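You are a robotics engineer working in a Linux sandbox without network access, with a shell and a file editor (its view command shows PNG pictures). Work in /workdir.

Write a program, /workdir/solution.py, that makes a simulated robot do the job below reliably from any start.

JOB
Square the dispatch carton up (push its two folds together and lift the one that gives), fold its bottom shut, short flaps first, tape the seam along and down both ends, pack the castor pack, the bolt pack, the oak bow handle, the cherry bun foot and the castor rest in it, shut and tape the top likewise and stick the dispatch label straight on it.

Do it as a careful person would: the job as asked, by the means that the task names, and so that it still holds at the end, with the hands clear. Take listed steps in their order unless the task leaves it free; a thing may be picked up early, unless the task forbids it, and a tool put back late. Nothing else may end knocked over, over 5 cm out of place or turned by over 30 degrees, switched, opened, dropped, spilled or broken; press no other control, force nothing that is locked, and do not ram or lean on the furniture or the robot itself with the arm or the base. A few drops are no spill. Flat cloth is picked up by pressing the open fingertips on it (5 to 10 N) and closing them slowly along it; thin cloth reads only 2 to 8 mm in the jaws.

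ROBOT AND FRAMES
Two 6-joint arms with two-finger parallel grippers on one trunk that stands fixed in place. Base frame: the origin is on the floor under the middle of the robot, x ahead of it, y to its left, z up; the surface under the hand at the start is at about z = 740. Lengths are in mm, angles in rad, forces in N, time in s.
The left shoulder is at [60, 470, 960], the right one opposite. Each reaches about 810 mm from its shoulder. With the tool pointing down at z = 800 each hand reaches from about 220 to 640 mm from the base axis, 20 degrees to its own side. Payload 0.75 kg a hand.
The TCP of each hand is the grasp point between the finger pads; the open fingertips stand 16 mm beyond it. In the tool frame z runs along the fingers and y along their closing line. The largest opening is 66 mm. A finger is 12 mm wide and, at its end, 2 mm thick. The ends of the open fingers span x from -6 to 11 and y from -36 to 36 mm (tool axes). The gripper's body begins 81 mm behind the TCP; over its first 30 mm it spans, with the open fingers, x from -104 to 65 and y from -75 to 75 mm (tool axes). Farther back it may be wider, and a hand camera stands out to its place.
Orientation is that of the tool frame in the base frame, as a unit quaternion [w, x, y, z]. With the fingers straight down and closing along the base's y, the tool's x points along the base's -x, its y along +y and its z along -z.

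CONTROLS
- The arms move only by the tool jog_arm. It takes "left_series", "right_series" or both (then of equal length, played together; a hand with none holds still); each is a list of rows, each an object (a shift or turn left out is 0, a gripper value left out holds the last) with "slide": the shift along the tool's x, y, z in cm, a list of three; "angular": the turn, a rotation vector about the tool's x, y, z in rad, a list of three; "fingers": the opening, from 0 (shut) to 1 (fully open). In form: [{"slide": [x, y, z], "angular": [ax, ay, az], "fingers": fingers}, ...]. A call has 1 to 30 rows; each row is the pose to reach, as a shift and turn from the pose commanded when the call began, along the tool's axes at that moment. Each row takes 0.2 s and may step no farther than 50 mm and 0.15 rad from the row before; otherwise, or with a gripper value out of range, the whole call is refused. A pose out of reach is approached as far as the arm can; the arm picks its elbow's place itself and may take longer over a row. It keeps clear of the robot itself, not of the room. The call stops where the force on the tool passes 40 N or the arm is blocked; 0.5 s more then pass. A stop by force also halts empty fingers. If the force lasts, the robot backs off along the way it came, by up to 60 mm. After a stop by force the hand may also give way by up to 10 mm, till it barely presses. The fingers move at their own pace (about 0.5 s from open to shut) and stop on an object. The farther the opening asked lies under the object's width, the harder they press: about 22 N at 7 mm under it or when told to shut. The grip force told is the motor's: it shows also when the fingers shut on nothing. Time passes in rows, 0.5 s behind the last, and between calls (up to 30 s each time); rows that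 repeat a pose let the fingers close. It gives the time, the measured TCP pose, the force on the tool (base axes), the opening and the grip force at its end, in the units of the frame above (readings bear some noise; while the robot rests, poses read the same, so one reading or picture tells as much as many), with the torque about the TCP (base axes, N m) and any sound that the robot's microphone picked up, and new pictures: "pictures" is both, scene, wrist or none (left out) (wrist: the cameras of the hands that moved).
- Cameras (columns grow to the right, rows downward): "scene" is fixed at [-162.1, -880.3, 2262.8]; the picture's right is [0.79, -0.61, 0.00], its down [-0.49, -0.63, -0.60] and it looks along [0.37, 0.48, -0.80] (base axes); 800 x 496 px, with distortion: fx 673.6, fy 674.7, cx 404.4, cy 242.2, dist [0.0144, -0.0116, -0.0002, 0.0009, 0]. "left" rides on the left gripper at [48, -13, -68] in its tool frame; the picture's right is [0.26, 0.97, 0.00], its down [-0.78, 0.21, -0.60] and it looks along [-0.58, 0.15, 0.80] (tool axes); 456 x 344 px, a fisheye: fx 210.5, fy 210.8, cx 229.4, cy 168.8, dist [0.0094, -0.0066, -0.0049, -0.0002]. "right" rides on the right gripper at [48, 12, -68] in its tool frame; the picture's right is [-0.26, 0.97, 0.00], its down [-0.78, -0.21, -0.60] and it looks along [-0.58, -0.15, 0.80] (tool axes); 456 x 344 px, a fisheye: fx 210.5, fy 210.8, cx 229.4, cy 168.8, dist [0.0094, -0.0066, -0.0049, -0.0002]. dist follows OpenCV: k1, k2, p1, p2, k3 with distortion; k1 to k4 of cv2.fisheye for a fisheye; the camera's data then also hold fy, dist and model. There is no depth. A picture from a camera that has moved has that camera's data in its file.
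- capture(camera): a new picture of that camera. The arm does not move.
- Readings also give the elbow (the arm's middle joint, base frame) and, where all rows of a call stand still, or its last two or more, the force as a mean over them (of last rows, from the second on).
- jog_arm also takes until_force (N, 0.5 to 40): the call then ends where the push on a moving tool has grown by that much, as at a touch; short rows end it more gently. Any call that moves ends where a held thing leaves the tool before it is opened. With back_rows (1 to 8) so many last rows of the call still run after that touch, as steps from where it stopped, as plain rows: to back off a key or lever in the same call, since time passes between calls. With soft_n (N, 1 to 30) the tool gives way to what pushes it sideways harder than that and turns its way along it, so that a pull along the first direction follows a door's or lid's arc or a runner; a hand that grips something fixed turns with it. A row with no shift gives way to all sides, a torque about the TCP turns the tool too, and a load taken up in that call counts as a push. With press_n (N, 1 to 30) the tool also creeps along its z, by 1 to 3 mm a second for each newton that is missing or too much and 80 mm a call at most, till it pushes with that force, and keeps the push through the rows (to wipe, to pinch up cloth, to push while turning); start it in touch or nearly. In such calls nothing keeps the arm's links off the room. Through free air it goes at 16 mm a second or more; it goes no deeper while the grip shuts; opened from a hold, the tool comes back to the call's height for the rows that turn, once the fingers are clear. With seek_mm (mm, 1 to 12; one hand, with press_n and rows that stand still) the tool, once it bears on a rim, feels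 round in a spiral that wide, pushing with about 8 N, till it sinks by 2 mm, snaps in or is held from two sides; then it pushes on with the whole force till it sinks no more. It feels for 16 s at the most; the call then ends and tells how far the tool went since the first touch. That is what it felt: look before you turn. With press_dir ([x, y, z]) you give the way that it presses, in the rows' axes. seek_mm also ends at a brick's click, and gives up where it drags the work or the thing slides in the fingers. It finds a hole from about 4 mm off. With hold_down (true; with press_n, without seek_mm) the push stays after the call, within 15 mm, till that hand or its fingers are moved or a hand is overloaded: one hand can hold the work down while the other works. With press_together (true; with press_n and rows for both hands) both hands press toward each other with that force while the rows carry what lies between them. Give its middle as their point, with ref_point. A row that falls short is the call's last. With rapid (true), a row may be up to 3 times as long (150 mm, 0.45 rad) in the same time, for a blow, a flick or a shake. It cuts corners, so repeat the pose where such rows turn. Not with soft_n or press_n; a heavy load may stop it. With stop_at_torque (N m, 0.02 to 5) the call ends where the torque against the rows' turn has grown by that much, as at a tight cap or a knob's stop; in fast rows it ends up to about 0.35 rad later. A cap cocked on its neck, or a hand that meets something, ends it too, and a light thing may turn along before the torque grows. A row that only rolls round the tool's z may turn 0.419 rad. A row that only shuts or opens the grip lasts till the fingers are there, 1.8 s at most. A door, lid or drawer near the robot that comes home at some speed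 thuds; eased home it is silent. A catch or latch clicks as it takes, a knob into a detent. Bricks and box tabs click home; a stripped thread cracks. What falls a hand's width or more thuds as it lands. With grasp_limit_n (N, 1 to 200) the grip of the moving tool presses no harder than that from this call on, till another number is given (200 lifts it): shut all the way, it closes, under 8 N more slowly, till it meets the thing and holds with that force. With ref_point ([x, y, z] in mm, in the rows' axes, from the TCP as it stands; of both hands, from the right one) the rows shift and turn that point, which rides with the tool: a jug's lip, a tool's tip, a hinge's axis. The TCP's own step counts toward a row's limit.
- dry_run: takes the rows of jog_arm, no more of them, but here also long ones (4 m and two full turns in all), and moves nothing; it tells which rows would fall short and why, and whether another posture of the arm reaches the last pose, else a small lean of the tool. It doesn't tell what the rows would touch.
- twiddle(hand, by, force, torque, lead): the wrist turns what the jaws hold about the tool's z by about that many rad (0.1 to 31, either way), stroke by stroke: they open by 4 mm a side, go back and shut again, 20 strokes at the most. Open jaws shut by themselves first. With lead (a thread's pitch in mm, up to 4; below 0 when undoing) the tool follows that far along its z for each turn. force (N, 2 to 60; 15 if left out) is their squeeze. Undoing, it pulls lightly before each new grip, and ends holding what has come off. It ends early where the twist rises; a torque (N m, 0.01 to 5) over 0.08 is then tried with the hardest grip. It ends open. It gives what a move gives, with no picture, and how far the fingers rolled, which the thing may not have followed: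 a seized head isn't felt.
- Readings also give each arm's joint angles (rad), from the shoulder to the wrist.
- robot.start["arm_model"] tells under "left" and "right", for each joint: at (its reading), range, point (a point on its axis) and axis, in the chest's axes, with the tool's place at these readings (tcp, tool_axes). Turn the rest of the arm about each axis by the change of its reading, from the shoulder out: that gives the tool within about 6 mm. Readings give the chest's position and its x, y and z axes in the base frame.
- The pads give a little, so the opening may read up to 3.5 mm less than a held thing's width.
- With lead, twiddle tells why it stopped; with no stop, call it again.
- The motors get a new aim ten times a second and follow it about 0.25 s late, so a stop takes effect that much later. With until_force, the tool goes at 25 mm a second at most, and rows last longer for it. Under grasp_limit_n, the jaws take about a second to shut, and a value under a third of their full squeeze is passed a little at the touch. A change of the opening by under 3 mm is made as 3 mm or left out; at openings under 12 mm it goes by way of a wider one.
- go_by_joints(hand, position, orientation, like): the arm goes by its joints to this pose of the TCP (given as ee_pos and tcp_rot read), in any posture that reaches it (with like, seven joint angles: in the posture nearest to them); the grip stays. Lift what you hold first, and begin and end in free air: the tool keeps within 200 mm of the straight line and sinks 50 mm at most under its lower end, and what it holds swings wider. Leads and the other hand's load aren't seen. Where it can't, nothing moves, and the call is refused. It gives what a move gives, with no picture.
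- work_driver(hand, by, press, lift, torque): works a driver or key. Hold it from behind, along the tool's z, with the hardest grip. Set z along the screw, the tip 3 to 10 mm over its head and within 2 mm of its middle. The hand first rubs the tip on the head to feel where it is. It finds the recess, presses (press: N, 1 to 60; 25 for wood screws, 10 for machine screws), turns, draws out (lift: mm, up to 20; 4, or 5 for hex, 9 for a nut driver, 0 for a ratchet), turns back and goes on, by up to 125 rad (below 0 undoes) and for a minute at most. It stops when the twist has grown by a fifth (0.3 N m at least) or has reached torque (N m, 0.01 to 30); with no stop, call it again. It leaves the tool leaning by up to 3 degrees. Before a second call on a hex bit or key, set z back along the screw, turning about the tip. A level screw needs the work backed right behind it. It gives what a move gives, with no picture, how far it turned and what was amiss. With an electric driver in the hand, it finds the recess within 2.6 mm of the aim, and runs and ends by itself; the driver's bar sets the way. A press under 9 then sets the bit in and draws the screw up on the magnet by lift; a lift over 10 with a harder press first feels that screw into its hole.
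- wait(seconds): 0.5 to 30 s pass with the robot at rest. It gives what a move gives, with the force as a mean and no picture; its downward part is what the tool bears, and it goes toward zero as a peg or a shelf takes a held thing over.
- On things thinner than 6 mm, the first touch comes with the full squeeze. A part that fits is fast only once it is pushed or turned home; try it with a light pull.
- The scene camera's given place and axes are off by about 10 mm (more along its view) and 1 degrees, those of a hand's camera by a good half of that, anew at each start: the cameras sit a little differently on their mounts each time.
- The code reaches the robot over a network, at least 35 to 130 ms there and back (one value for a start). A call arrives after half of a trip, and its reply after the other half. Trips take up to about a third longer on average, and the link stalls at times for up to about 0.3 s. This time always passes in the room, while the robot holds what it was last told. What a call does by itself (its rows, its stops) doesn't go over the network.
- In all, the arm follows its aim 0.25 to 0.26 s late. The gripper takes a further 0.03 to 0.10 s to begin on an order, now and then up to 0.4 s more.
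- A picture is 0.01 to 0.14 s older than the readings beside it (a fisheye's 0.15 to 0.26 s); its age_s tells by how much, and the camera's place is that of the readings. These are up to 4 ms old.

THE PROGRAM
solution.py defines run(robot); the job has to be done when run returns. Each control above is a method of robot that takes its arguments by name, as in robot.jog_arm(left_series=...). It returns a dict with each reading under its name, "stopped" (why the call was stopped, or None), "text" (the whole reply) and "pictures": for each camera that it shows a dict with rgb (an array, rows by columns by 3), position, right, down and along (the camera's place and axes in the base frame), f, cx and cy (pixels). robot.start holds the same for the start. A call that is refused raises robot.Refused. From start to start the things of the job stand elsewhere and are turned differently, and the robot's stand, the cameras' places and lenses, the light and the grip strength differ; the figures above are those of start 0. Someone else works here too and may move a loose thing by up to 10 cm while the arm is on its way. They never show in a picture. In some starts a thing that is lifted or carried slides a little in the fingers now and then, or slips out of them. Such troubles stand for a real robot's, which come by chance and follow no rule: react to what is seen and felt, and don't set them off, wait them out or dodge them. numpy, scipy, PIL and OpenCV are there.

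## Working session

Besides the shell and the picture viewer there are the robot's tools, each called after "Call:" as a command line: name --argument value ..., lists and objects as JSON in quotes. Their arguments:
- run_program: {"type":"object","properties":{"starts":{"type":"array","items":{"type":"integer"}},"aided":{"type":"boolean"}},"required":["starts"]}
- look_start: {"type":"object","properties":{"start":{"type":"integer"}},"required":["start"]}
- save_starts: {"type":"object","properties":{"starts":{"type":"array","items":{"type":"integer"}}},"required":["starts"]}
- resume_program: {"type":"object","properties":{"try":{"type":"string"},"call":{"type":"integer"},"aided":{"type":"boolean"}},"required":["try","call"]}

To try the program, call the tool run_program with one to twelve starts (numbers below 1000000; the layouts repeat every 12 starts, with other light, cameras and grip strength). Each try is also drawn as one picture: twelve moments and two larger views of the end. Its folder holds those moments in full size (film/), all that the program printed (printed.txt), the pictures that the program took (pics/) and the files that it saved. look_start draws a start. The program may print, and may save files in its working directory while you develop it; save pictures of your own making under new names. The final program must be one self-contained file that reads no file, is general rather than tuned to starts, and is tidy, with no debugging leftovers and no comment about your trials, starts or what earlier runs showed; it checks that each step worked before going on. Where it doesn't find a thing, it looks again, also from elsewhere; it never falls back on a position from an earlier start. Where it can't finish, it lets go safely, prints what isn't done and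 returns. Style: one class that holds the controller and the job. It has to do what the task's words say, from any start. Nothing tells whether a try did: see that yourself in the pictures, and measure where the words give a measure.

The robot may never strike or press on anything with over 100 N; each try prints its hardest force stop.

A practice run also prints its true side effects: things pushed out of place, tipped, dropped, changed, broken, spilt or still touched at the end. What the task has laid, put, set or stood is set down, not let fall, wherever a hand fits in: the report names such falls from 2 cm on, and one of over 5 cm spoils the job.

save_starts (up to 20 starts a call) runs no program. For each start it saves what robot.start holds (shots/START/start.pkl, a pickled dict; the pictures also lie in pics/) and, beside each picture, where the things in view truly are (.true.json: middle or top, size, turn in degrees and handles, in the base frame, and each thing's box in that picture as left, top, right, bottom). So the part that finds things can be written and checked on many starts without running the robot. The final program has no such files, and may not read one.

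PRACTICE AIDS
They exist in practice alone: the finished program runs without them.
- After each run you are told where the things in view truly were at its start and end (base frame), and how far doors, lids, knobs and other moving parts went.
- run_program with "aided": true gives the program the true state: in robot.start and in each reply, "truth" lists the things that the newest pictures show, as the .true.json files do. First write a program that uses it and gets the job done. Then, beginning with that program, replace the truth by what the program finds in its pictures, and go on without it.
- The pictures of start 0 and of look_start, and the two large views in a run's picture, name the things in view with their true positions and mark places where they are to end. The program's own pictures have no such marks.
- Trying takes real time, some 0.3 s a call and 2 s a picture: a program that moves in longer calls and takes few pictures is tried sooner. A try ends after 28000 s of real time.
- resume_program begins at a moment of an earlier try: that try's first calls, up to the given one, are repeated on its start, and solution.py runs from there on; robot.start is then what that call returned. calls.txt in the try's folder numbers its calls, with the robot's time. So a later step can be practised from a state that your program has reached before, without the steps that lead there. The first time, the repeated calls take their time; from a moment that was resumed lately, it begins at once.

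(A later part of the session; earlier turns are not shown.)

```bash
cd /workdir && for f in dev/e0.py dev/e.py dev/e_full.py dev/e_gun.py dev/e_tape.py dev/zdev.py dev/mock.py dev/mk.sh dev/film.py dev/last.py dev/mont.py dev/rec.py dev/scan.py; do echo "#### $f"; cat $f; done
```

```text
#### dev/e0.py

    def init_job(self): pass
    def find_gun(s):
        s.call('capture',camera='scene'); s.look('right'); g=s.truth['red tape gun'] if not s.mock else dict(centre=(499,-350),yaw=0)
        return vec(*g['centre'][:2],g['yaw'])
    def measure_gun(s): s.hold_gun_at(*G(s,'gun'))
    def showgun(s,tag): G(s,tag,False)
def see(s,tag):
    s.call('capture',camera='scene'); s.show(tag); s.box=s.truebox(); s.P('   box',s.box)
def G(s,tag,pic=True):
    h='right'
    if pic: s.call('capture',camera='scene')
    g=s.truth.get('red tape gun',dict(centre=(0,0,0),handles=[(1,1,1)])); p,R=s.pose(h); c=R.T@(vec(*g['centre'])-p); k=R.T@(vec(*g['handles'][0])-p)
    d=c-k; u=unit(d*vec(1,0,1)); tw=np.degrees(np.arctan2(-d[1],norm(d[[0,2]])))-10.8
    ut=u*cosd(tw)-Y*sind(tw); vt=-Y*cosd(tw)-u*sind(tw); rt=k+236*ut-33*vt
    s.show(tag,'r'); s.P('   k',k,'gam %.1f tw %.1f'%(np.degrees(np.arctan2(u[0],u[2])),tw),'roller',Rz(-s.box[2])@(p+R@rt-vec(*s.box[:2],927)),'F',Rz(-s.box[2])@s.force(h),[(n,t['centre'],t.get('size')) for n,t in s.T().items() if 'tape' in n and 'gun' not in n])
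    if s.mock: u=vec(sind(67),0,cosd(67)); rt=180*u+33*Y
    return rt, np.column_stack([u,-Y,np.cross(u,-Y)])
#### dev/e.py
def exp(s):
    see(s,'upright')
    s.fold_short_flaps(far=130); see(s,'short')
    s.shift(BENCH); see(s,'bench')
    s.fold_long_flaps(); see(s,'long')
#### dev/e_full.py

    def init_job(self): pass
def cal(s):
    if s.n==0:
        if s.mock: c=s.truth['carton'] if 'carton' in s.truth else dict(centre=[440,40],yaw=-90); s.flat=vec(*c['centre'][:2],c['yaw']+90)
        else: s.flat=s.calibrate()
        s.show('cal'); s.P(s.flat,*[np.degrees(x) for x in s.offset.values()])
def see(s,tag):
    s.call('capture',camera='scene'); s.show(tag); s.box=s.truebox(); s.P('   box',s.box)
def exp(s):
    cal(s)
    if not s.mock: c=s.truth['carton']; s.box=vec(*c['centre'][:2],c['yaw']+180)
    s.stand_up(); see(s,'stood')
    if not s.mock and s.truth['carton']['tilt']<80: return
    s.fold_short_flaps(187); see(s,'short')
    s.shift(BENCH,187); see(s,'bench')
    s.fold_long_flaps(187); see(s,'long')
#### dev/e_gun.py

    def init_job(self): pass
def see(s,tag):
    s.call('capture',camera='scene'); s.show(tag); s.box=s.truebox(); s.P('   box',s.box)
def G(s,tag,pic=True):
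    h='right'
    if pic: s.call('capture',camera='scene')
    g=s.truth['red tape gun']; p,R=s.pose(h); c=R.T@(vec(*g['centre'])-p); k=R.T@(vec(*g['handles'][0])-p)
    d=c-k; u=unit(d*vec(1,0,1)); tw=np.degrees(np.arctan2(-d[1],norm(d[[0,2]])))-10.8
    s.show(tag,'r'); s.P('   gun tilt',g['tilt'],'handle in tool',k,'gam %.1f twist %.1f'%(np.degrees(np.arctan2(u[0],u[2])),tw),[(n,t['centre'],t.get('size')) for n,t in s.T().items() if 'tape' in n and 'gun' not in n])
    if s.mock: u=vec(sind(67),0,cosd(67)); k=-56*u
    return k*vec(1,0,1)+236*u+33*Y, np.column_stack([u,-Y,np.cross(u,-Y)])
def exp(s):
    see(s,'bench')
    s.fold_long_flaps(187); see(s,'long')
    if not s.mock and min(s.truth[k+' bottom flap']['now'] for k in('back','front'))<48: return
    h='right'; g=s.truth['red tape gun']; C=Rz(g['yaw']); c=vec(*g['centre'][:2],767); p=c+C@vec(-38,-18,0); R=leaning(g['yaw'],20,180)
    s.swing({h:[(p+130*Z-30*X,R,50),(p,R)]}); s.move({h:[(p+40*Z-14*X,R),(p,R)]},step=20)
    s.grip({h:0},4); s.load[h]=(5.5,R.T@(C@vec(55,20,0)))
    s.move({h:[(p+30*Z,R)]},step=8)
    s.move({h:[(p+vec(0,-30,200),R)]},step=15); s.gun=G(s,'200')
    r,A=s.gun; s.carried[h]=[r+A@vec(u,v,w) for u,v in((11,-11),(-105,112),(-50,60),(-160,60),(-295,33)) for w in(-29,29)]; s.contact[h]=r
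    s.hold_shut(187); see(s,'shut')
    s.bulk=vec(125,90,200)
    s.swing({h:[roller(s,-190,-20,-35),roller(s,135,-55,55)]}); s.move({h:[roller(s,-160,-55,-35)]}); s.gun=G(s,'before')
    s.look('right'); s.look('left')
def roller(s,a,z,b,push=(0,0),across=0,rim=187):
    r,A=s.gun; S=Rz(s.box[2]); R=S@Rz(180)@Ry(-b)@np.column_stack([-Z,X,-Y])@A.T
    return vec(*s.box[:2],TABLE+rim+z)+S@vec(a,across,0)-R@r,R,0,S@vec(push[0],0,push[1])
#### dev/e_tape.py

    def init_job(self): pass
def see(s,tag):
    s.call('capture',camera='scene'); s.show(tag); s.box=s.truebox(); s.P('   box',s.box)
def G(s,tag,pic=True):
    h='right'
    if pic: s.call('capture',camera='scene')
    g=s.truth['red tape gun']; p,R=s.pose(h); c=R.T@(vec(*g['centre'])-p); k=R.T@(vec(*g['handles'][0])-p)
    d=c-k; u=unit(d*vec(1,0,1)); tw=np.degrees(np.arctan2(-d[1],norm(d[[0,2]])))-10.8
    ut=u*cosd(tw)-Y*sind(tw); vt=-Y*cosd(tw)-u*sind(tw); rt=k+236*ut-33*vt
    s.show(tag,'r'); s.P('   k',k,'gam %.1f tw %.1f'%(np.degrees(np.arctan2(u[0],u[2])),tw),'roller',Rz(-s.box[2])@(p+R@rt-vec(*s.box[:2],927)),'F',Rz(-s.box[2])@s.force(h),[(n,t['centre'],t.get('size')) for n,t in s.T().items() if 'tape' in n and 'gun' not in n])
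    if s.mock: u=vec(sind(67),0,cosd(67)); rt=180*u+33*Y
    return rt, np.column_stack([u,-Y,np.cross(u,-Y)])
def roller(s,a,z,b,push=(0,0),across=0,rim=187):
    r,A=s.gun; S=Rz(s.box[2]); R=S@Rz(180)@Ry(-b)@np.column_stack([-Z,X,-Y])@A.T
    return vec(*s.box[:2],TABLE+rim+z)+S@vec(a,across,0)-R@r,R,0,S@vec(push[0],0,push[1])
def exp(s):
    h='right'; s.gun=G(s,'before'); s.contact[h]=s.gun[0]
    def go(tag,*w,step=10): s.move({h:[roller(s,*x) for x in w]},step=step); G(s,tag,False)
    go('press',(-135,-55,-35),(-135,-55,-35,(6,0)))
    go('edge',(-135,-45,-35,(6,3)),(-135,0,-25,(5,3)))
    go('round',(-133,14,-15,(4,3)),(-120,16,-5,(3,0)))
    go('top',(-108,13,5,(3,-6)),(-90,13,15,(3,-14)))
    go('top',(-60,13,20,(3,-14)))
    s.call('capture',camera='scene'); s.look('left')
    side=lambda up,push=0:s.finger((45,-62,191+up),Rx(35)@leaning(180,25),0,(0,0,-push))
    s.move({'left':[s.astride(187,45,0),s.astride(187,45,20),side(25),side(5)]},step=20); s.show('off','l')
    s.move({'left':[side(0,4),side(0,14)]},step=10); s.show('side','l')
    go('top',(0,13,25,(3,-14)),(60,13,25,(3,-14)),step=15)
    go('top',(105,13,30,(3,-12)),step=15)
    s.call('capture',camera='scene'); s.look('left')
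    go('corner',(122,13,38,(3,-6)),(132,9,45,(1,-5)))
    go('corner',(136,0,50,(-3,-4)),(135,-15,55,(-6,-3)))
    go('wall',(135,-58,55,(-6,-3)))
    s.call('capture',camera='scene'); s.look('left')
#### dev/zdev.py

import pickle, os, sys, traceback, time
np.set_printoptions(precision=1, suppress=True, linewidth=200)
class Dev(CartonJob):
    mock=property(lambda s:type(s.robot).__name__=='Mock')
    def T(s): return {k:t for k,t in s.truth.items() if t['t']==s.now['t']}
    def ang(s):
        T=s.T(); return next((T[k]['now'] if k!='back wall' else 180-T[k]['now'] for k in('left wall','right wall','back wall') if k in T),-1)
    def __init__(s,robot):
        s.n=0; s.f=open('log.txt','w'); s.rec=[]; s.quiet=False; s.vn=0; s.robot=robot; s.now=dict(robot.start); s.truth={}
        if s.now['t']>0:
            sn=[pickle.load(open(f,'rb')) for f in open('/workdir/dev/resume.txt').read().split()[-6:][::-1]]
            d=lambda x:abs(x[0]['t']-s.now['t'])+sum(norm(vec(*x[0][h+'_ee_pos'])-s.now[h+'_ee_pos']) for h in HANDS)
            sn=min(sn,key=d); s.contact={h:np.zeros(3) for h in HANDS}; s.__dict__.update(sn[1]); s.P('resumed',s.n,round(d(sn),1))
        else: super().__init__(robot)
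        s.upd(robot.start)
    def upd(s,r):
        for t in r.get('truth') or []: s.truth[t['name'].replace('dispatch ','').replace('carton ','')]=dict(t,t=s.now['t'])
    def truebox(s):
        if s.mock: return s.box
        T=s.T(); c=vec(*T['carton']['centre'][:2]); a=Rz(T['carton']['yaw'])@X; hd=s.box[2]+wrap(heading(a)-s.box[2],180); n=(Rz(hd)@Y)[:2]
        w=[vec(*T[k]['centre'][:2]) for k in('left wall','right wall','back wall') if k in T]
        n=n*np.sign((w[0]-c)@n); m=c+87*n
        if 'back wall' in T: m=(c+T['back wall']['centre'][:2])/2
        return vec(*(m+s.gauge),hd)
    gauge=vec(0,0)
    def snap(s):
        if s.mock: return
        d={k:v for k,v in s.__dict__.items() if k not in('robot','f','rec','now') and not callable(v)}
        os.makedirs('snaps',exist_ok=True); pickle.dump(({k:v for k,v in s.now.items() if k!='pictures'},d),open('snaps/%d.pkl'%s.n,'wb'))
    def P(s,*a): print(*a,file=s.f,flush=True)
    def call(s,name,**a):
        r=super().call(name,**a); s.n+=1; s.upd(r); s.rec.append({k:v for k,v in r.items() if k!='pictures'})
        extra=[l for l in r['text'].split('\n') if l and not l.startswith(('left_','right_','t:','chest')) and 'joints allow' not in l and 'stops so far' not in l]
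        if extra and name!='capture': s.P('  >>',s.n,' | '.join(extra)[:150])
        return r
    def as_view(s,h,pic):
        v=super().as_view(h,pic); v['truth']={k:t for k,t in s.truth.items() if t['t']==s.now['t']}; v['n']=s.n
        os.makedirs('views',exist_ok=True); pickle.dump((v,s.offset,s.mount),open('views/%03d_%s.pkl'%(s.n,h[0]),'wb'))
        return v
    def tr(s):
        T={k:t for k,t in s.truth.items() if t['t']==s.now['t']}; o=''
        if 'carton' in T: c=T['carton']; o+=f"C{c['centre']} y{c['yaw']} t{c['tilt']} "
        o+='a=%.1f '%s.ang()
        for k,t in sorted(T.items()):
            if 'now' in t and 'wall' not in k and abs(t['now'])>2: o+=''.join(w[0]+(w[1] if w in('back','bottom') else '') for w in k.split()[:2])+f"={t['now']:.0f} "
        return o.replace('.0','')
    def show(s,tag='',hs=()):
        o=f'[{s.n}] {tag} t={s.now["t"]:.1f} '+s.tr()
        for h in hs:
            h={'l':'left','r':'right'}[h[0]]
            p,R=s.pose(h); c,C=s.goal[h][:2]
            o+=f'\n    {h[0]} p={p} e={p-c} re={np.degrees(rotvec(R@C.T))} F={s.force(h)} g={s.width(h)}'
        s.P(o); s.snap()
    def play(s,*a,**k):
        ok=super().play(*a,**k)
        if s.mock: s.P('  mock',s.n,*[f'{h[0]}:{np.degrees(s.plan[h]).round().astype(int).tolist()} m{np.degrees(joint_margin(s.plan[h])):.0f}' for h in a[0]])
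        if ok: s.rec[-1]['cmd']=dict(s.sent)
        return ok
def run(robot):
    s=Dev(robot); t=time.time()
    try: exp(s)
    except Exception: s.P('Traceback',*[f'{f.name}:{f.lineno}' for f in traceback.extract_tb(sys.exc_info()[2])],repr(sys.exc_info()[1]))
    s.P('real %.0f s, sim %.0f s'%(time.time()-t,s.now['t'])); pickle.dump(s.rec,open('rec.pkl','wb'))
#### dev/mock.py
"""mock.py START | mock.py RUNDIR CALL : kinematics only"""
import sys,os,pickle,json,glob,numpy as np
sys.path.insert(0,'/workdir'); import solution as S
from scipy.spatial.transform import Rotation as Rot
class Refused(Exception): pass
class Mock:
    mock=True; Refused=Refused
    def __init__(s,a):
        k=a[0] if len(a)==1 else str(int(a[0].rstrip('/').split('start')[-1].split('_')[0])%12)
        s.start=pickle.load(open(f'/workdir/shots/{k}/start.pkl','rb')); s.pics=s.start['pictures']
        s.start['truth']=list({t['name']:t for f in glob.glob(f'/workdir/shots/{k}/pics/*.true.json') for t in json.load(open(f))['things']}.values())
        s.cmd={}; s.seat={}
        for h in S.HANDS:
            p,R=s.pose(h); c=s.pics[h]; s.seat[h]=(R.T@(c['position']-p),R.T@np.array([c['right'],c['down'],c['along']]).T)
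        if len(a)>1: f=f'{a[0]}/snaps/{a[1]}.pkl'; open('/workdir/dev/resume.txt','a').write(f+'\n'); sn=pickle.load(open(f,'rb')); s.start={**sn[0],'pictures':{}}
        s.now=dict(s.start); s.cmd={h:s.pose(h) for h in S.HANDS}
        if len(a)>1: s.cmd=dict(sn[1]['sent'])
    def pose(s,h):
        w,x,y,z=s.start[h+'_tcp_rot']; return np.array(s.start[h+'_ee_pos']),Rot.from_quat([x,y,z,w]).as_matrix()
    def put(s,h,p,R,q=None):
        q=S.CartonJob.nearest(h,p,R,np.delete(np.array(s.now[h+'_joint angles']),2) if q is None else q,False)
        x,y,z,w=Rot.from_matrix(R).as_quat(); s.now.update({h+'_ee_pos':list(p),h+'_tcp_rot':[w,x,y,z],h+'_joint angles':list(np.insert(q,2,0))})
    def out(s,dt,**k): s.now['t']+=dt; return {**s.now,'stopped':None,'text':'','pictures':{},**k}
    def jog_arm(s,**a):
        for h in S.HANDS:
            rows=a.get(h+'_series')
            if not rows: continue
            assert len(rows)<=30; n=len(rows); p0,R0=last=s.cmd[h]
            for r in rows:
                p,R=p0+R0@np.array(r['slide'])*10,R0@S.rot(r['angular'])
                assert S.norm(p-last[0])<=50 and S.norm(S.rotvec(R@last[1].T))<=.15; last=p,R; s.put(h,p,R); s.now[h+'_grip_width']=r['fingers']*66
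            s.cmd[h]=last
        return s.out(.2*n+.6)
    def go_by_joints(s,hand,position,orientation,like):
        w,x,y,z=orientation; s.cmd[hand]=np.array(position),Rot.from_quat([x,y,z,w]).as_matrix(); s.put(hand,*s.cmd[hand],np.delete(np.array(like),2)); return s.out(2)
    def wait(s,seconds): return s.out(seconds)
    def capture(s,camera):
        c=dict(s.pics[camera])
        if camera in s.cmd:
            p,R=s.cmd[camera]; c['position']=p+R@s.seat[camera][0]; c['right'],c['down'],c['along']=(R@s.seat[camera][1]).T
        return {'stopped':None,'text':'','pictures':{camera:c}}
a=[os.path.abspath(sys.argv[1]),sys.argv[2]] if len(sys.argv)>2 else sys.argv[1:]
m=Mock(a); os.makedirs('/tmp/mock',exist_ok=True); os.chdir('/tmp/mock'); S.run(m)
t=open('log.txt').read(); print(t[t.index('Traceback'):] if 'Traceback' in t else t.split('\n')[-2])
#### dev/mk.sh
#!/bin/bash
cd /workdir/dev; cat p?.py e0.py ${1:-e.py} zdev.py > ../solution.py; python3 -m py_compile ../solution.py && echo ok
#### dev/film.py
"""film.py RUN i j k.. : crops of film frames"""
import sys,glob
from PIL import Image,ImageDraw
fs=sorted(glob.glob(sys.argv[1]+'/film/*.png')); fs=[fs[int(i)] for i in sys.argv[2:]]
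n=min(3,len(fs)); W,H=480,420; o=Image.new('RGB',(W*n,H*((len(fs)+n-1)//n)))
for i,f in enumerate(fs):
    im=Image.open(f).convert('RGB'); w,h=im.size; c=im.crop((int(.33*w),int(.12*h),int(.73*w),int(.12*h+.35*w))).resize((W,H),Image.BICUBIC)
    ImageDraw.Draw(c).text((3,3),f.split('/')[-1],fill='yellow'); o.paste(c,(i%n*W,i//n*H))
o.save('/tmp/a.png')
#### dev/last.py
"""last.py [n]: newest scene crop + last wrist pictures"""
import sys,glob,subprocess
from PIL import Image
d=subprocess.check_output('/workdir/dev/L',shell=True,text=True).strip()+'/pics/'
n=int(sys.argv[1]) if len(sys.argv)>1 else 1
sc=sorted(glob.glob(d+'*scene.png'))[-1]; w=sorted(glob.glob(d+'*left.png')+glob.glob(d+'*right.png'))[-n:]
o=Image.new('RGB',(560+460*n,450)); o.paste(Image.open(sc).crop((330,40,630,281)).resize((560,450),Image.LANCZOS),(0,0))
for i,f in enumerate(w): o.paste(Image.open(f),(560+460*i,50))
o.save('/tmp/a.png')
#### dev/mont.py
import sys,glob
from PIL import Image, ImageDraw
def mont(files,cols=3,w=600,out='/tmp/a.png',crop=None):
    ims=[Image.open(f).convert('RGB') for f in files]
    if crop: ims=[i.crop(crop) for i in ims]
    ims=[i.resize((w,int(i.height*w/i.width)),Image.LANCZOS) for i in ims]
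    h=max(i.height for i in ims); rows=(len(ims)+cols-1)//cols
    M=Image.new('RGB',(w*cols,h*rows))
    for k,(i,f) in enumerate(zip(ims,files)):
        ImageDraw.Draw(i).text((3,3),f.split('/')[-1],fill=(255,255,0)); M.paste(i,((k%cols)*w,(k//cols)*h))
    M.save(out)
if __name__=='__main__':
    mont(sys.argv[3:],int(sys.argv[1]),int(sys.argv[2]))
#### dev/rec.py
"""rec.py RUN from to : readings per call"""
import sys,pickle,numpy as np
np.set_printoptions(precision=0,suppress=True)
r=pickle.load(open(sys.argv[1]+'/rec.pkl','rb')); a,b=int(sys.argv[2]),int(sys.argv[3])
for i,x in list(enumerate(r))[a:b]:
    o=f"{i} t={x.get('t')} "
    for h in('left','right'):
        if h+'_ee_pos' in x:
            o+=f"{h[0]} {np.array(x[h+'_ee_pos'])} F{np.array(x[h+'_force'])} "
            if 'cmd' in x: o+=f"e{np.array(x[h+'_ee_pos'])-x['cmd'][h][0]} "
    for t in x.get('truth') or []:
        if t['name']=='dispatch carton': o+=f"C{t['centre']} {t['yaw']} {t['tilt']} "
        if t['name'].endswith('left wall'): o+=f"a={t['now']} {t['centre']}"
    print(o)
#### dev/scan.py
import sys; sys.path.insert(0,'/workdir')
from solution import *
def margin(h,ways):
    best=(-99,None)
    for q in inverse(h,*ways[0][:2]):
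        m=9; q0=q; which=None
        for w in ways:
            r=CartonJob.nearest(h,w[0],w[1],q,False)
            if r is q and w is not ways[0]: m=-1.7; which='reach'; break
            q=r; mm=np.minimum(q-JOINT_LOW,JOINT_HIGH-q)
            if mm.min()<m: m=mm.min(); which=int(mm.argmin())
        best=max(best,(round(np.degrees(m)),which),key=lambda b:b[0])
    return best
def gunways(c,head,rim,rolled,gam=51,b1=-3,b2=55,L=180):
    u=vec(sind(gam)*(1 if rolled else -1),0,cosd(gam)); v=-Y if rolled else Y; A=np.column_stack([u,v,np.cross(u,v)]); r=L*u-33*v
    t=Rz(head)@X; o=[]
    for a,z,b in [(-150,-50,b1),(-131,-50,b1),(-131,0,b1),(-120,12,b1),(-60,12,10),(0,12,25),(60,12,40),(120,12,b2),(131,0,b2),(131,-55,b2),(135,-55,25)]:
        R=Rz(head+180)@Ry(-b)@np.column_stack([-Z,X,-Y])@A.T
        o.append((vec(*c,740+rim+z)+a*t-R@r,R))
    return o
def endway(h,c,head,z,tilt):
    inw=-SIDE[h]*Rz(head)@X
    return max((margin(h,[at_tip(vec(*c,z)-inw*122,axes(inw*cosd(tilt)-Z*sind(tilt),s*Rz(head)@Y))]) for s in(1,-1)),key=lambda b:b[0])
if __name__=='__main__':
  for head in (90,105,115,125,135):
    for c in ((350,-100),(390,-80),(390,-30),(440,-60),(440,-120)):
        print(head,c,'gun rolled',[margin('right',gunways(c,head,rim,1)) for rim in(187,105)],'plain',[margin('right',gunways(c,head,rim,0))[0] for rim in(187,105)],'ends',[endway('right',c,head,z,20)[0] for z in(876,825)])
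```

```bash
cd /workdir && ls shots/6 shots/6/pics 2>/dev/null; cat shots/6/pics/*scene*.true.json 2>/dev/null | head -c 5000; ls runs | tail -5; ls runs/057_start6; nproc; free -g
```

```text
shots/6:
pics
start.pkl

shots/6/pics:
000_left.json
000_left.png
000_left.true.json
000_right.json
000_right.png
000_right.true.json
000_scene.json
000_scene.png
000_scene.true.json
{"time_s": 0.0, "things": [{"name": "dispatch carton", "centre": [490.0, 40.0, 742.0], "size": [240.0, 101.0, 4.0], "yaw": -90.0, "tilt": 0, "foot_top_z": [740.0, 743.0], "box": [324, 223, 423, 293]}, {"name": "castor pack", "centre": [709.0, 243.0, 757.0], "size": [85.0, 45.0, 34.0], "yaw": -111.0, "tilt": 0, "foot_top_z": [740.0, 774.0], "box": [163, 250, 233, 308]}, {"name": "dispatch carton inside", "top": [445.0, 40.0, 828.0], "size": [228.0, 158.0], "yaw": -90.0}, {"name": "bolt pack", "centre": [554.0, 308.0, 755.0], "size": [75.0, 48.0, 30.0], "yaw": 55.0, "tilt": 0, "foot_top_z": [740.0, 770.0], "box": [233, 308, 301, 367]}, {"name": "oak bow handle", "centre": [440.0, 267.0, 755.0], "size": [110.0, 16.0, 30.0], "yaw": -149.0, "tilt": 0, "foot_top_z": [740.0, 770.0], "box": [315, 321, 397, 353]}, {"name": "cherry bun foot", "centre": [407.0, 397.0, 759.0], "size": [54.0, 54.0, 38.0], "yaw": -148.0, "tilt": 0, "foot_top_z": [740.0, 778.0], "box": [316, 395, 362, 445]}, {"name": "castor rest", "centre": [327.0, 278.0, 749.0], "size": [50.0, 50.0, 19.0], "yaw": -41.0, "tilt": 0, "foot_top_z": [740.0, 759.0], "box": [414, 349, 453, 388]}, {"name": "dispatch label", "centre": [575.0, -490.0, 815.0], "size": [76.0, 114.0, 0.0], "yaw": -90.0, "tilt": 0, "foot_top_z": [814.0, 816.0], "box": [403, 59, 455, 79]}, {"name": "dispatch carton back bottom flap", "centre": [396.0, -130.0, 752.0], "handles":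 [[361.0, -169.0, 752.0]], "moves": "turns", "axis": [0.0, -1.0, 0.0], "pivot": [439.0, -130.0, 752.0], "now": 0.0, "shut_open": [90.0, 0.0], "box": [422, 155, 501, 234]}, {"name": "dispatch carton front bottom flap", "centre": [396.0, 40.0, 742.0], "handles": [[361.0, 79.0, 742.0]], "moves": "turns", "axis": [0.0, 1.0, 0.0], "pivot": [439.0, 40.0, 742.0], "now": 0.0, "shut_open": [90.0, 0.0], "box": [386, 215, 479, 306]}, {"name": "dispatch carton left bottom flap", "centre": [400.0, 75.0, 749.0], "handles": [[365.0, 48.0, 750.0]], "moves": "turns", "axis": [0.0, -1.0, 0.03], "pivot": [443.0, 75.0, 749.0], "now": 0.0, "shut_open": [90.0, 0.0], "box": [384, 223, 467, 304]}, {"name": "dispatch carton back wall", "centre": [490.0, -130.0, 752.0], "moves": "turns", "axis": [-1.0, 0.0, 0.0], "pivot": [490.0, -250.0, 750.0], "now": 178.0, "shut_open": [90.0, 0.0], "box": [366, 145, 459, 223]}, {"name": "dispatch carton left wall", "centre": [490.0, 75.0, 749.0], "moves": "turns", "axis": [-1.0, 0.0, 0.0], "pivot": [490.0, -10.0, 750.0], "now": 2.0, "shut_open": [90.0, 0.0], "box": [326, 211, 419, 291]}, {"name": "dispatch carton left top flap", "centre": [580.0, 75.0, 749.0], "handles": [[615.0, 75.0, 749.0]], "moves": "turns", "axis": [0.0, 1.0, -0.03], "pivot": [537.0, 75.0, 749.0], "now": 0.0, "shut_open": [90.0, 0.0], "box": [279, 201, 368, 274]}, {"name": "dispatch carton back top flap", "centre": [584.0, -130.0, 752.0], "handles": [[619.0, -130.0, 752.0]], "moves": "turns", "axis": [0.0, 1.0, 0.0], "pivot": [541.0, -130.0, 752.0], "now": 0.0, "shut_open": [90.0, 0.0], "box": [323, 138, 410, 210]}, {"name": "dispatch carton front top flap", "centre": [584.0, 40.0, 742.0], "handles": [[619.0, 40.0, 742.0]], "moves": "turns", "axis": [0.0, -1.0, 0.0], "pivot": [541.0, 40.0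, 742.0], "now": 0.0, "shut_open": [90.0, 0.0], "box": [277, 201, 366, 276]}]}054_start6
055_start6
056_start6
057_start6
058_start6
calls.txt
film
film.png
log.txt
pics
printed.txt
rec.pkl
snaps
solution.py
2
               total        used        free      shared  buff/cache   available
Mem:               3           0           3           0           0           3
Swap:              0           0           0
```

```bash
cd /workdir && cat > /tmp/items.py <<'E'
import json,glob,numpy as np
for k in range(12):
    T={t['name']:t for f in glob.glob(f'shots/{k}/pics/*.true.json') for t in json.load(open(f))['things']}
    o=f'{k:2d} '
    for n in ('castor pack','bolt pack','oak bow handle','cherry bun foot','castor rest'):
        t=T.get(n)
        if not t: o+=n+' missing '; continue
        x,y=t['centre'][:2]; d=np.hypot(x-60,y-470); r=np.degrees(np.arctan2(y-470,x-60))
        o+=f"({x:.0f},{y:.0f}) d{d:.0f}"+(f" rel{(t['yaw']-r+90)%180-90:.0f}" if n in('castor pack','bolt pack','oak bow handle') else '')+' | '
    print(o, [ (n,t['size']) for n,t in T.items() if 'carton' not in n and 'size' in t] if k in(0,5) else '')
E
python3 /tmp/items.py; tail -12 runs/057_start6/log.txt
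```

```text
 0 (459,400) d405 rel-14 | (565,266) d545 rel79 | (423,285) d407 rel-49 | (670,282) d638 | (324,363) d285 |  [('castor pack', [85.0, 45.0, 34.0]), ('bolt pack', [75.0, 48.0, 30.0]), ('oak bow handle', [110.0, 16.0, 30.0]), ('cherry bun foot', [54.0, 54.0, 38.0]), ('castor rest', [50.0, 50.0, 19.0]), ('dispatch label', [76.0, 114.0, 0.0])]
 1 (605,327) d563 rel-28 | (493,248) d487 rel48 | (442,413) d386 rel58 | (310,375) d267 | (387,275) d381 |  
 2 (547,270) d526 rel33 | (555,387) d502 rel66 | (427,295) d407 rel-72 | (360,216) d393 | (354,338) d322 |  
 3 (646,286) d614 rel42 | (469,292) d446 rel71 | (533,409) d477 rel-4 | (372,220) d400 | (377,318) d352 |  
 4 (517,269) d499 rel-46 | (626,336) d582 rel82 | (408,376) d360 rel56 | (358,230) d383 | (265,303) d264 |  
 5 (416,231) d429 rel62 | (571,263) d551 rel37 | (515,415) d458 rel-29 | (645,377) d592 | (375,312) d352 |  [('castor pack', [85.0, 45.0, 34.0]), ('bolt pack', [75.0, 48.0, 30.0]), ('oak bow handle', [110.0, 16.0, 30.0]), ('cherry bun foot', [54.0, 54.0, 38.0]), ('castor rest', [50.0, 50.0, 19.0]), ('dispatch label', [76.0, 114.0, 0.0])]
 6 (709,243) d688 rel88 | (554,308) d520 rel73 | (440,267) d431 rel59 | (407,397) d355 | (327,278) d329 |  
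 7 (464,357) d420 rel-1 | (363,249) d375 rel-29 | (298,413) d245 rel22 | (489,244) d485 | (571,243) d559 |  
 8 (655,288) d622 rel-76 | (538,231) d534 rel42 | (416,266) d410 rel46 | (507,446) d448 | (401,347) d363 |  
 9 (703,250) d680 rel43 | (426,306) d401 rel20 | (503,432) d445 rel-25 | (686,160) d699 | (582,293) d551 |  
10 (640,226) d629 rel-32 | (482,369) d434 rel21 | (429,223) d444 rel43 | (325,225) d361 | (356,353) d318 |  
11 (683,342) d636 rel40 | (466,283) d447 rel-19 | (673,146) d693 rel-20 | (538,418) d481 | (366,281) d360 |  
    r p=[ 344.3 -149.2  880.4] e=[ 0.2 -0.6  0.4] re=[ 0.1  0.1 -0.2] F=[-2.2 -9.5  3.6] g=43.9
[158] 270 t=336.1 C[397, -12, 922] y-91 t180 a=89.7 babo=90 fbo=90 lbo=90 
[159] 290 t=337.8 C[459, -13, 922] y-91 t162 a=89.7 babo=90 fbo=90 lbo=90 
[160] 320 t=339.7 C[552, -14, 893] y-91 t131 a=89.7 babo=90 fbo=90 lbo=90 
[161] 350 t=341.6 C[610, -16, 813] y-91 t97 a=89.7 babo=90 fbo=90 lbo=90 
[162] 360 t=344.0 C[486, -13, 792] y-91 t90 a=89.7 babo=90 fbo=90 lbo=90 
[163] down t=344.9 C[486, -13, 792] y-91 t90 a=89.7 babo=90 fbo=90 lbo=90 
    l p=[441.9 129.7 842.1] e=[-0.1  1.2  3.2] re=[-0.3 -0.   0.1] F=[-3.  13.5  5.7] g=43.5
    r p=[ 439.8 -147.1  843.1] e=[-2.2  1.4  4.3] re=[ 0.5 -0.1  0.3] F=[ -2.9 -12.7   6.3] g=44.5
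[165] upright t=346.5 C[486, -13, 792] y-91 t90 a=89.7 fbo=90 lbo=90 rbo=90 
   box [399.  -11.5  89. ]
real 53 s, sim 346 s
```

```bash
cd /workdir && python3 dev/mont.py 3 456 shots/6/pics/000_left.png shots/1/pics/000_left.png shots/3/pics/000_left.png shots/4/pics/000_left.png shots/8/pics/000_left.png shots/10/pics/000_left.png && echo done
```

```text
done
```

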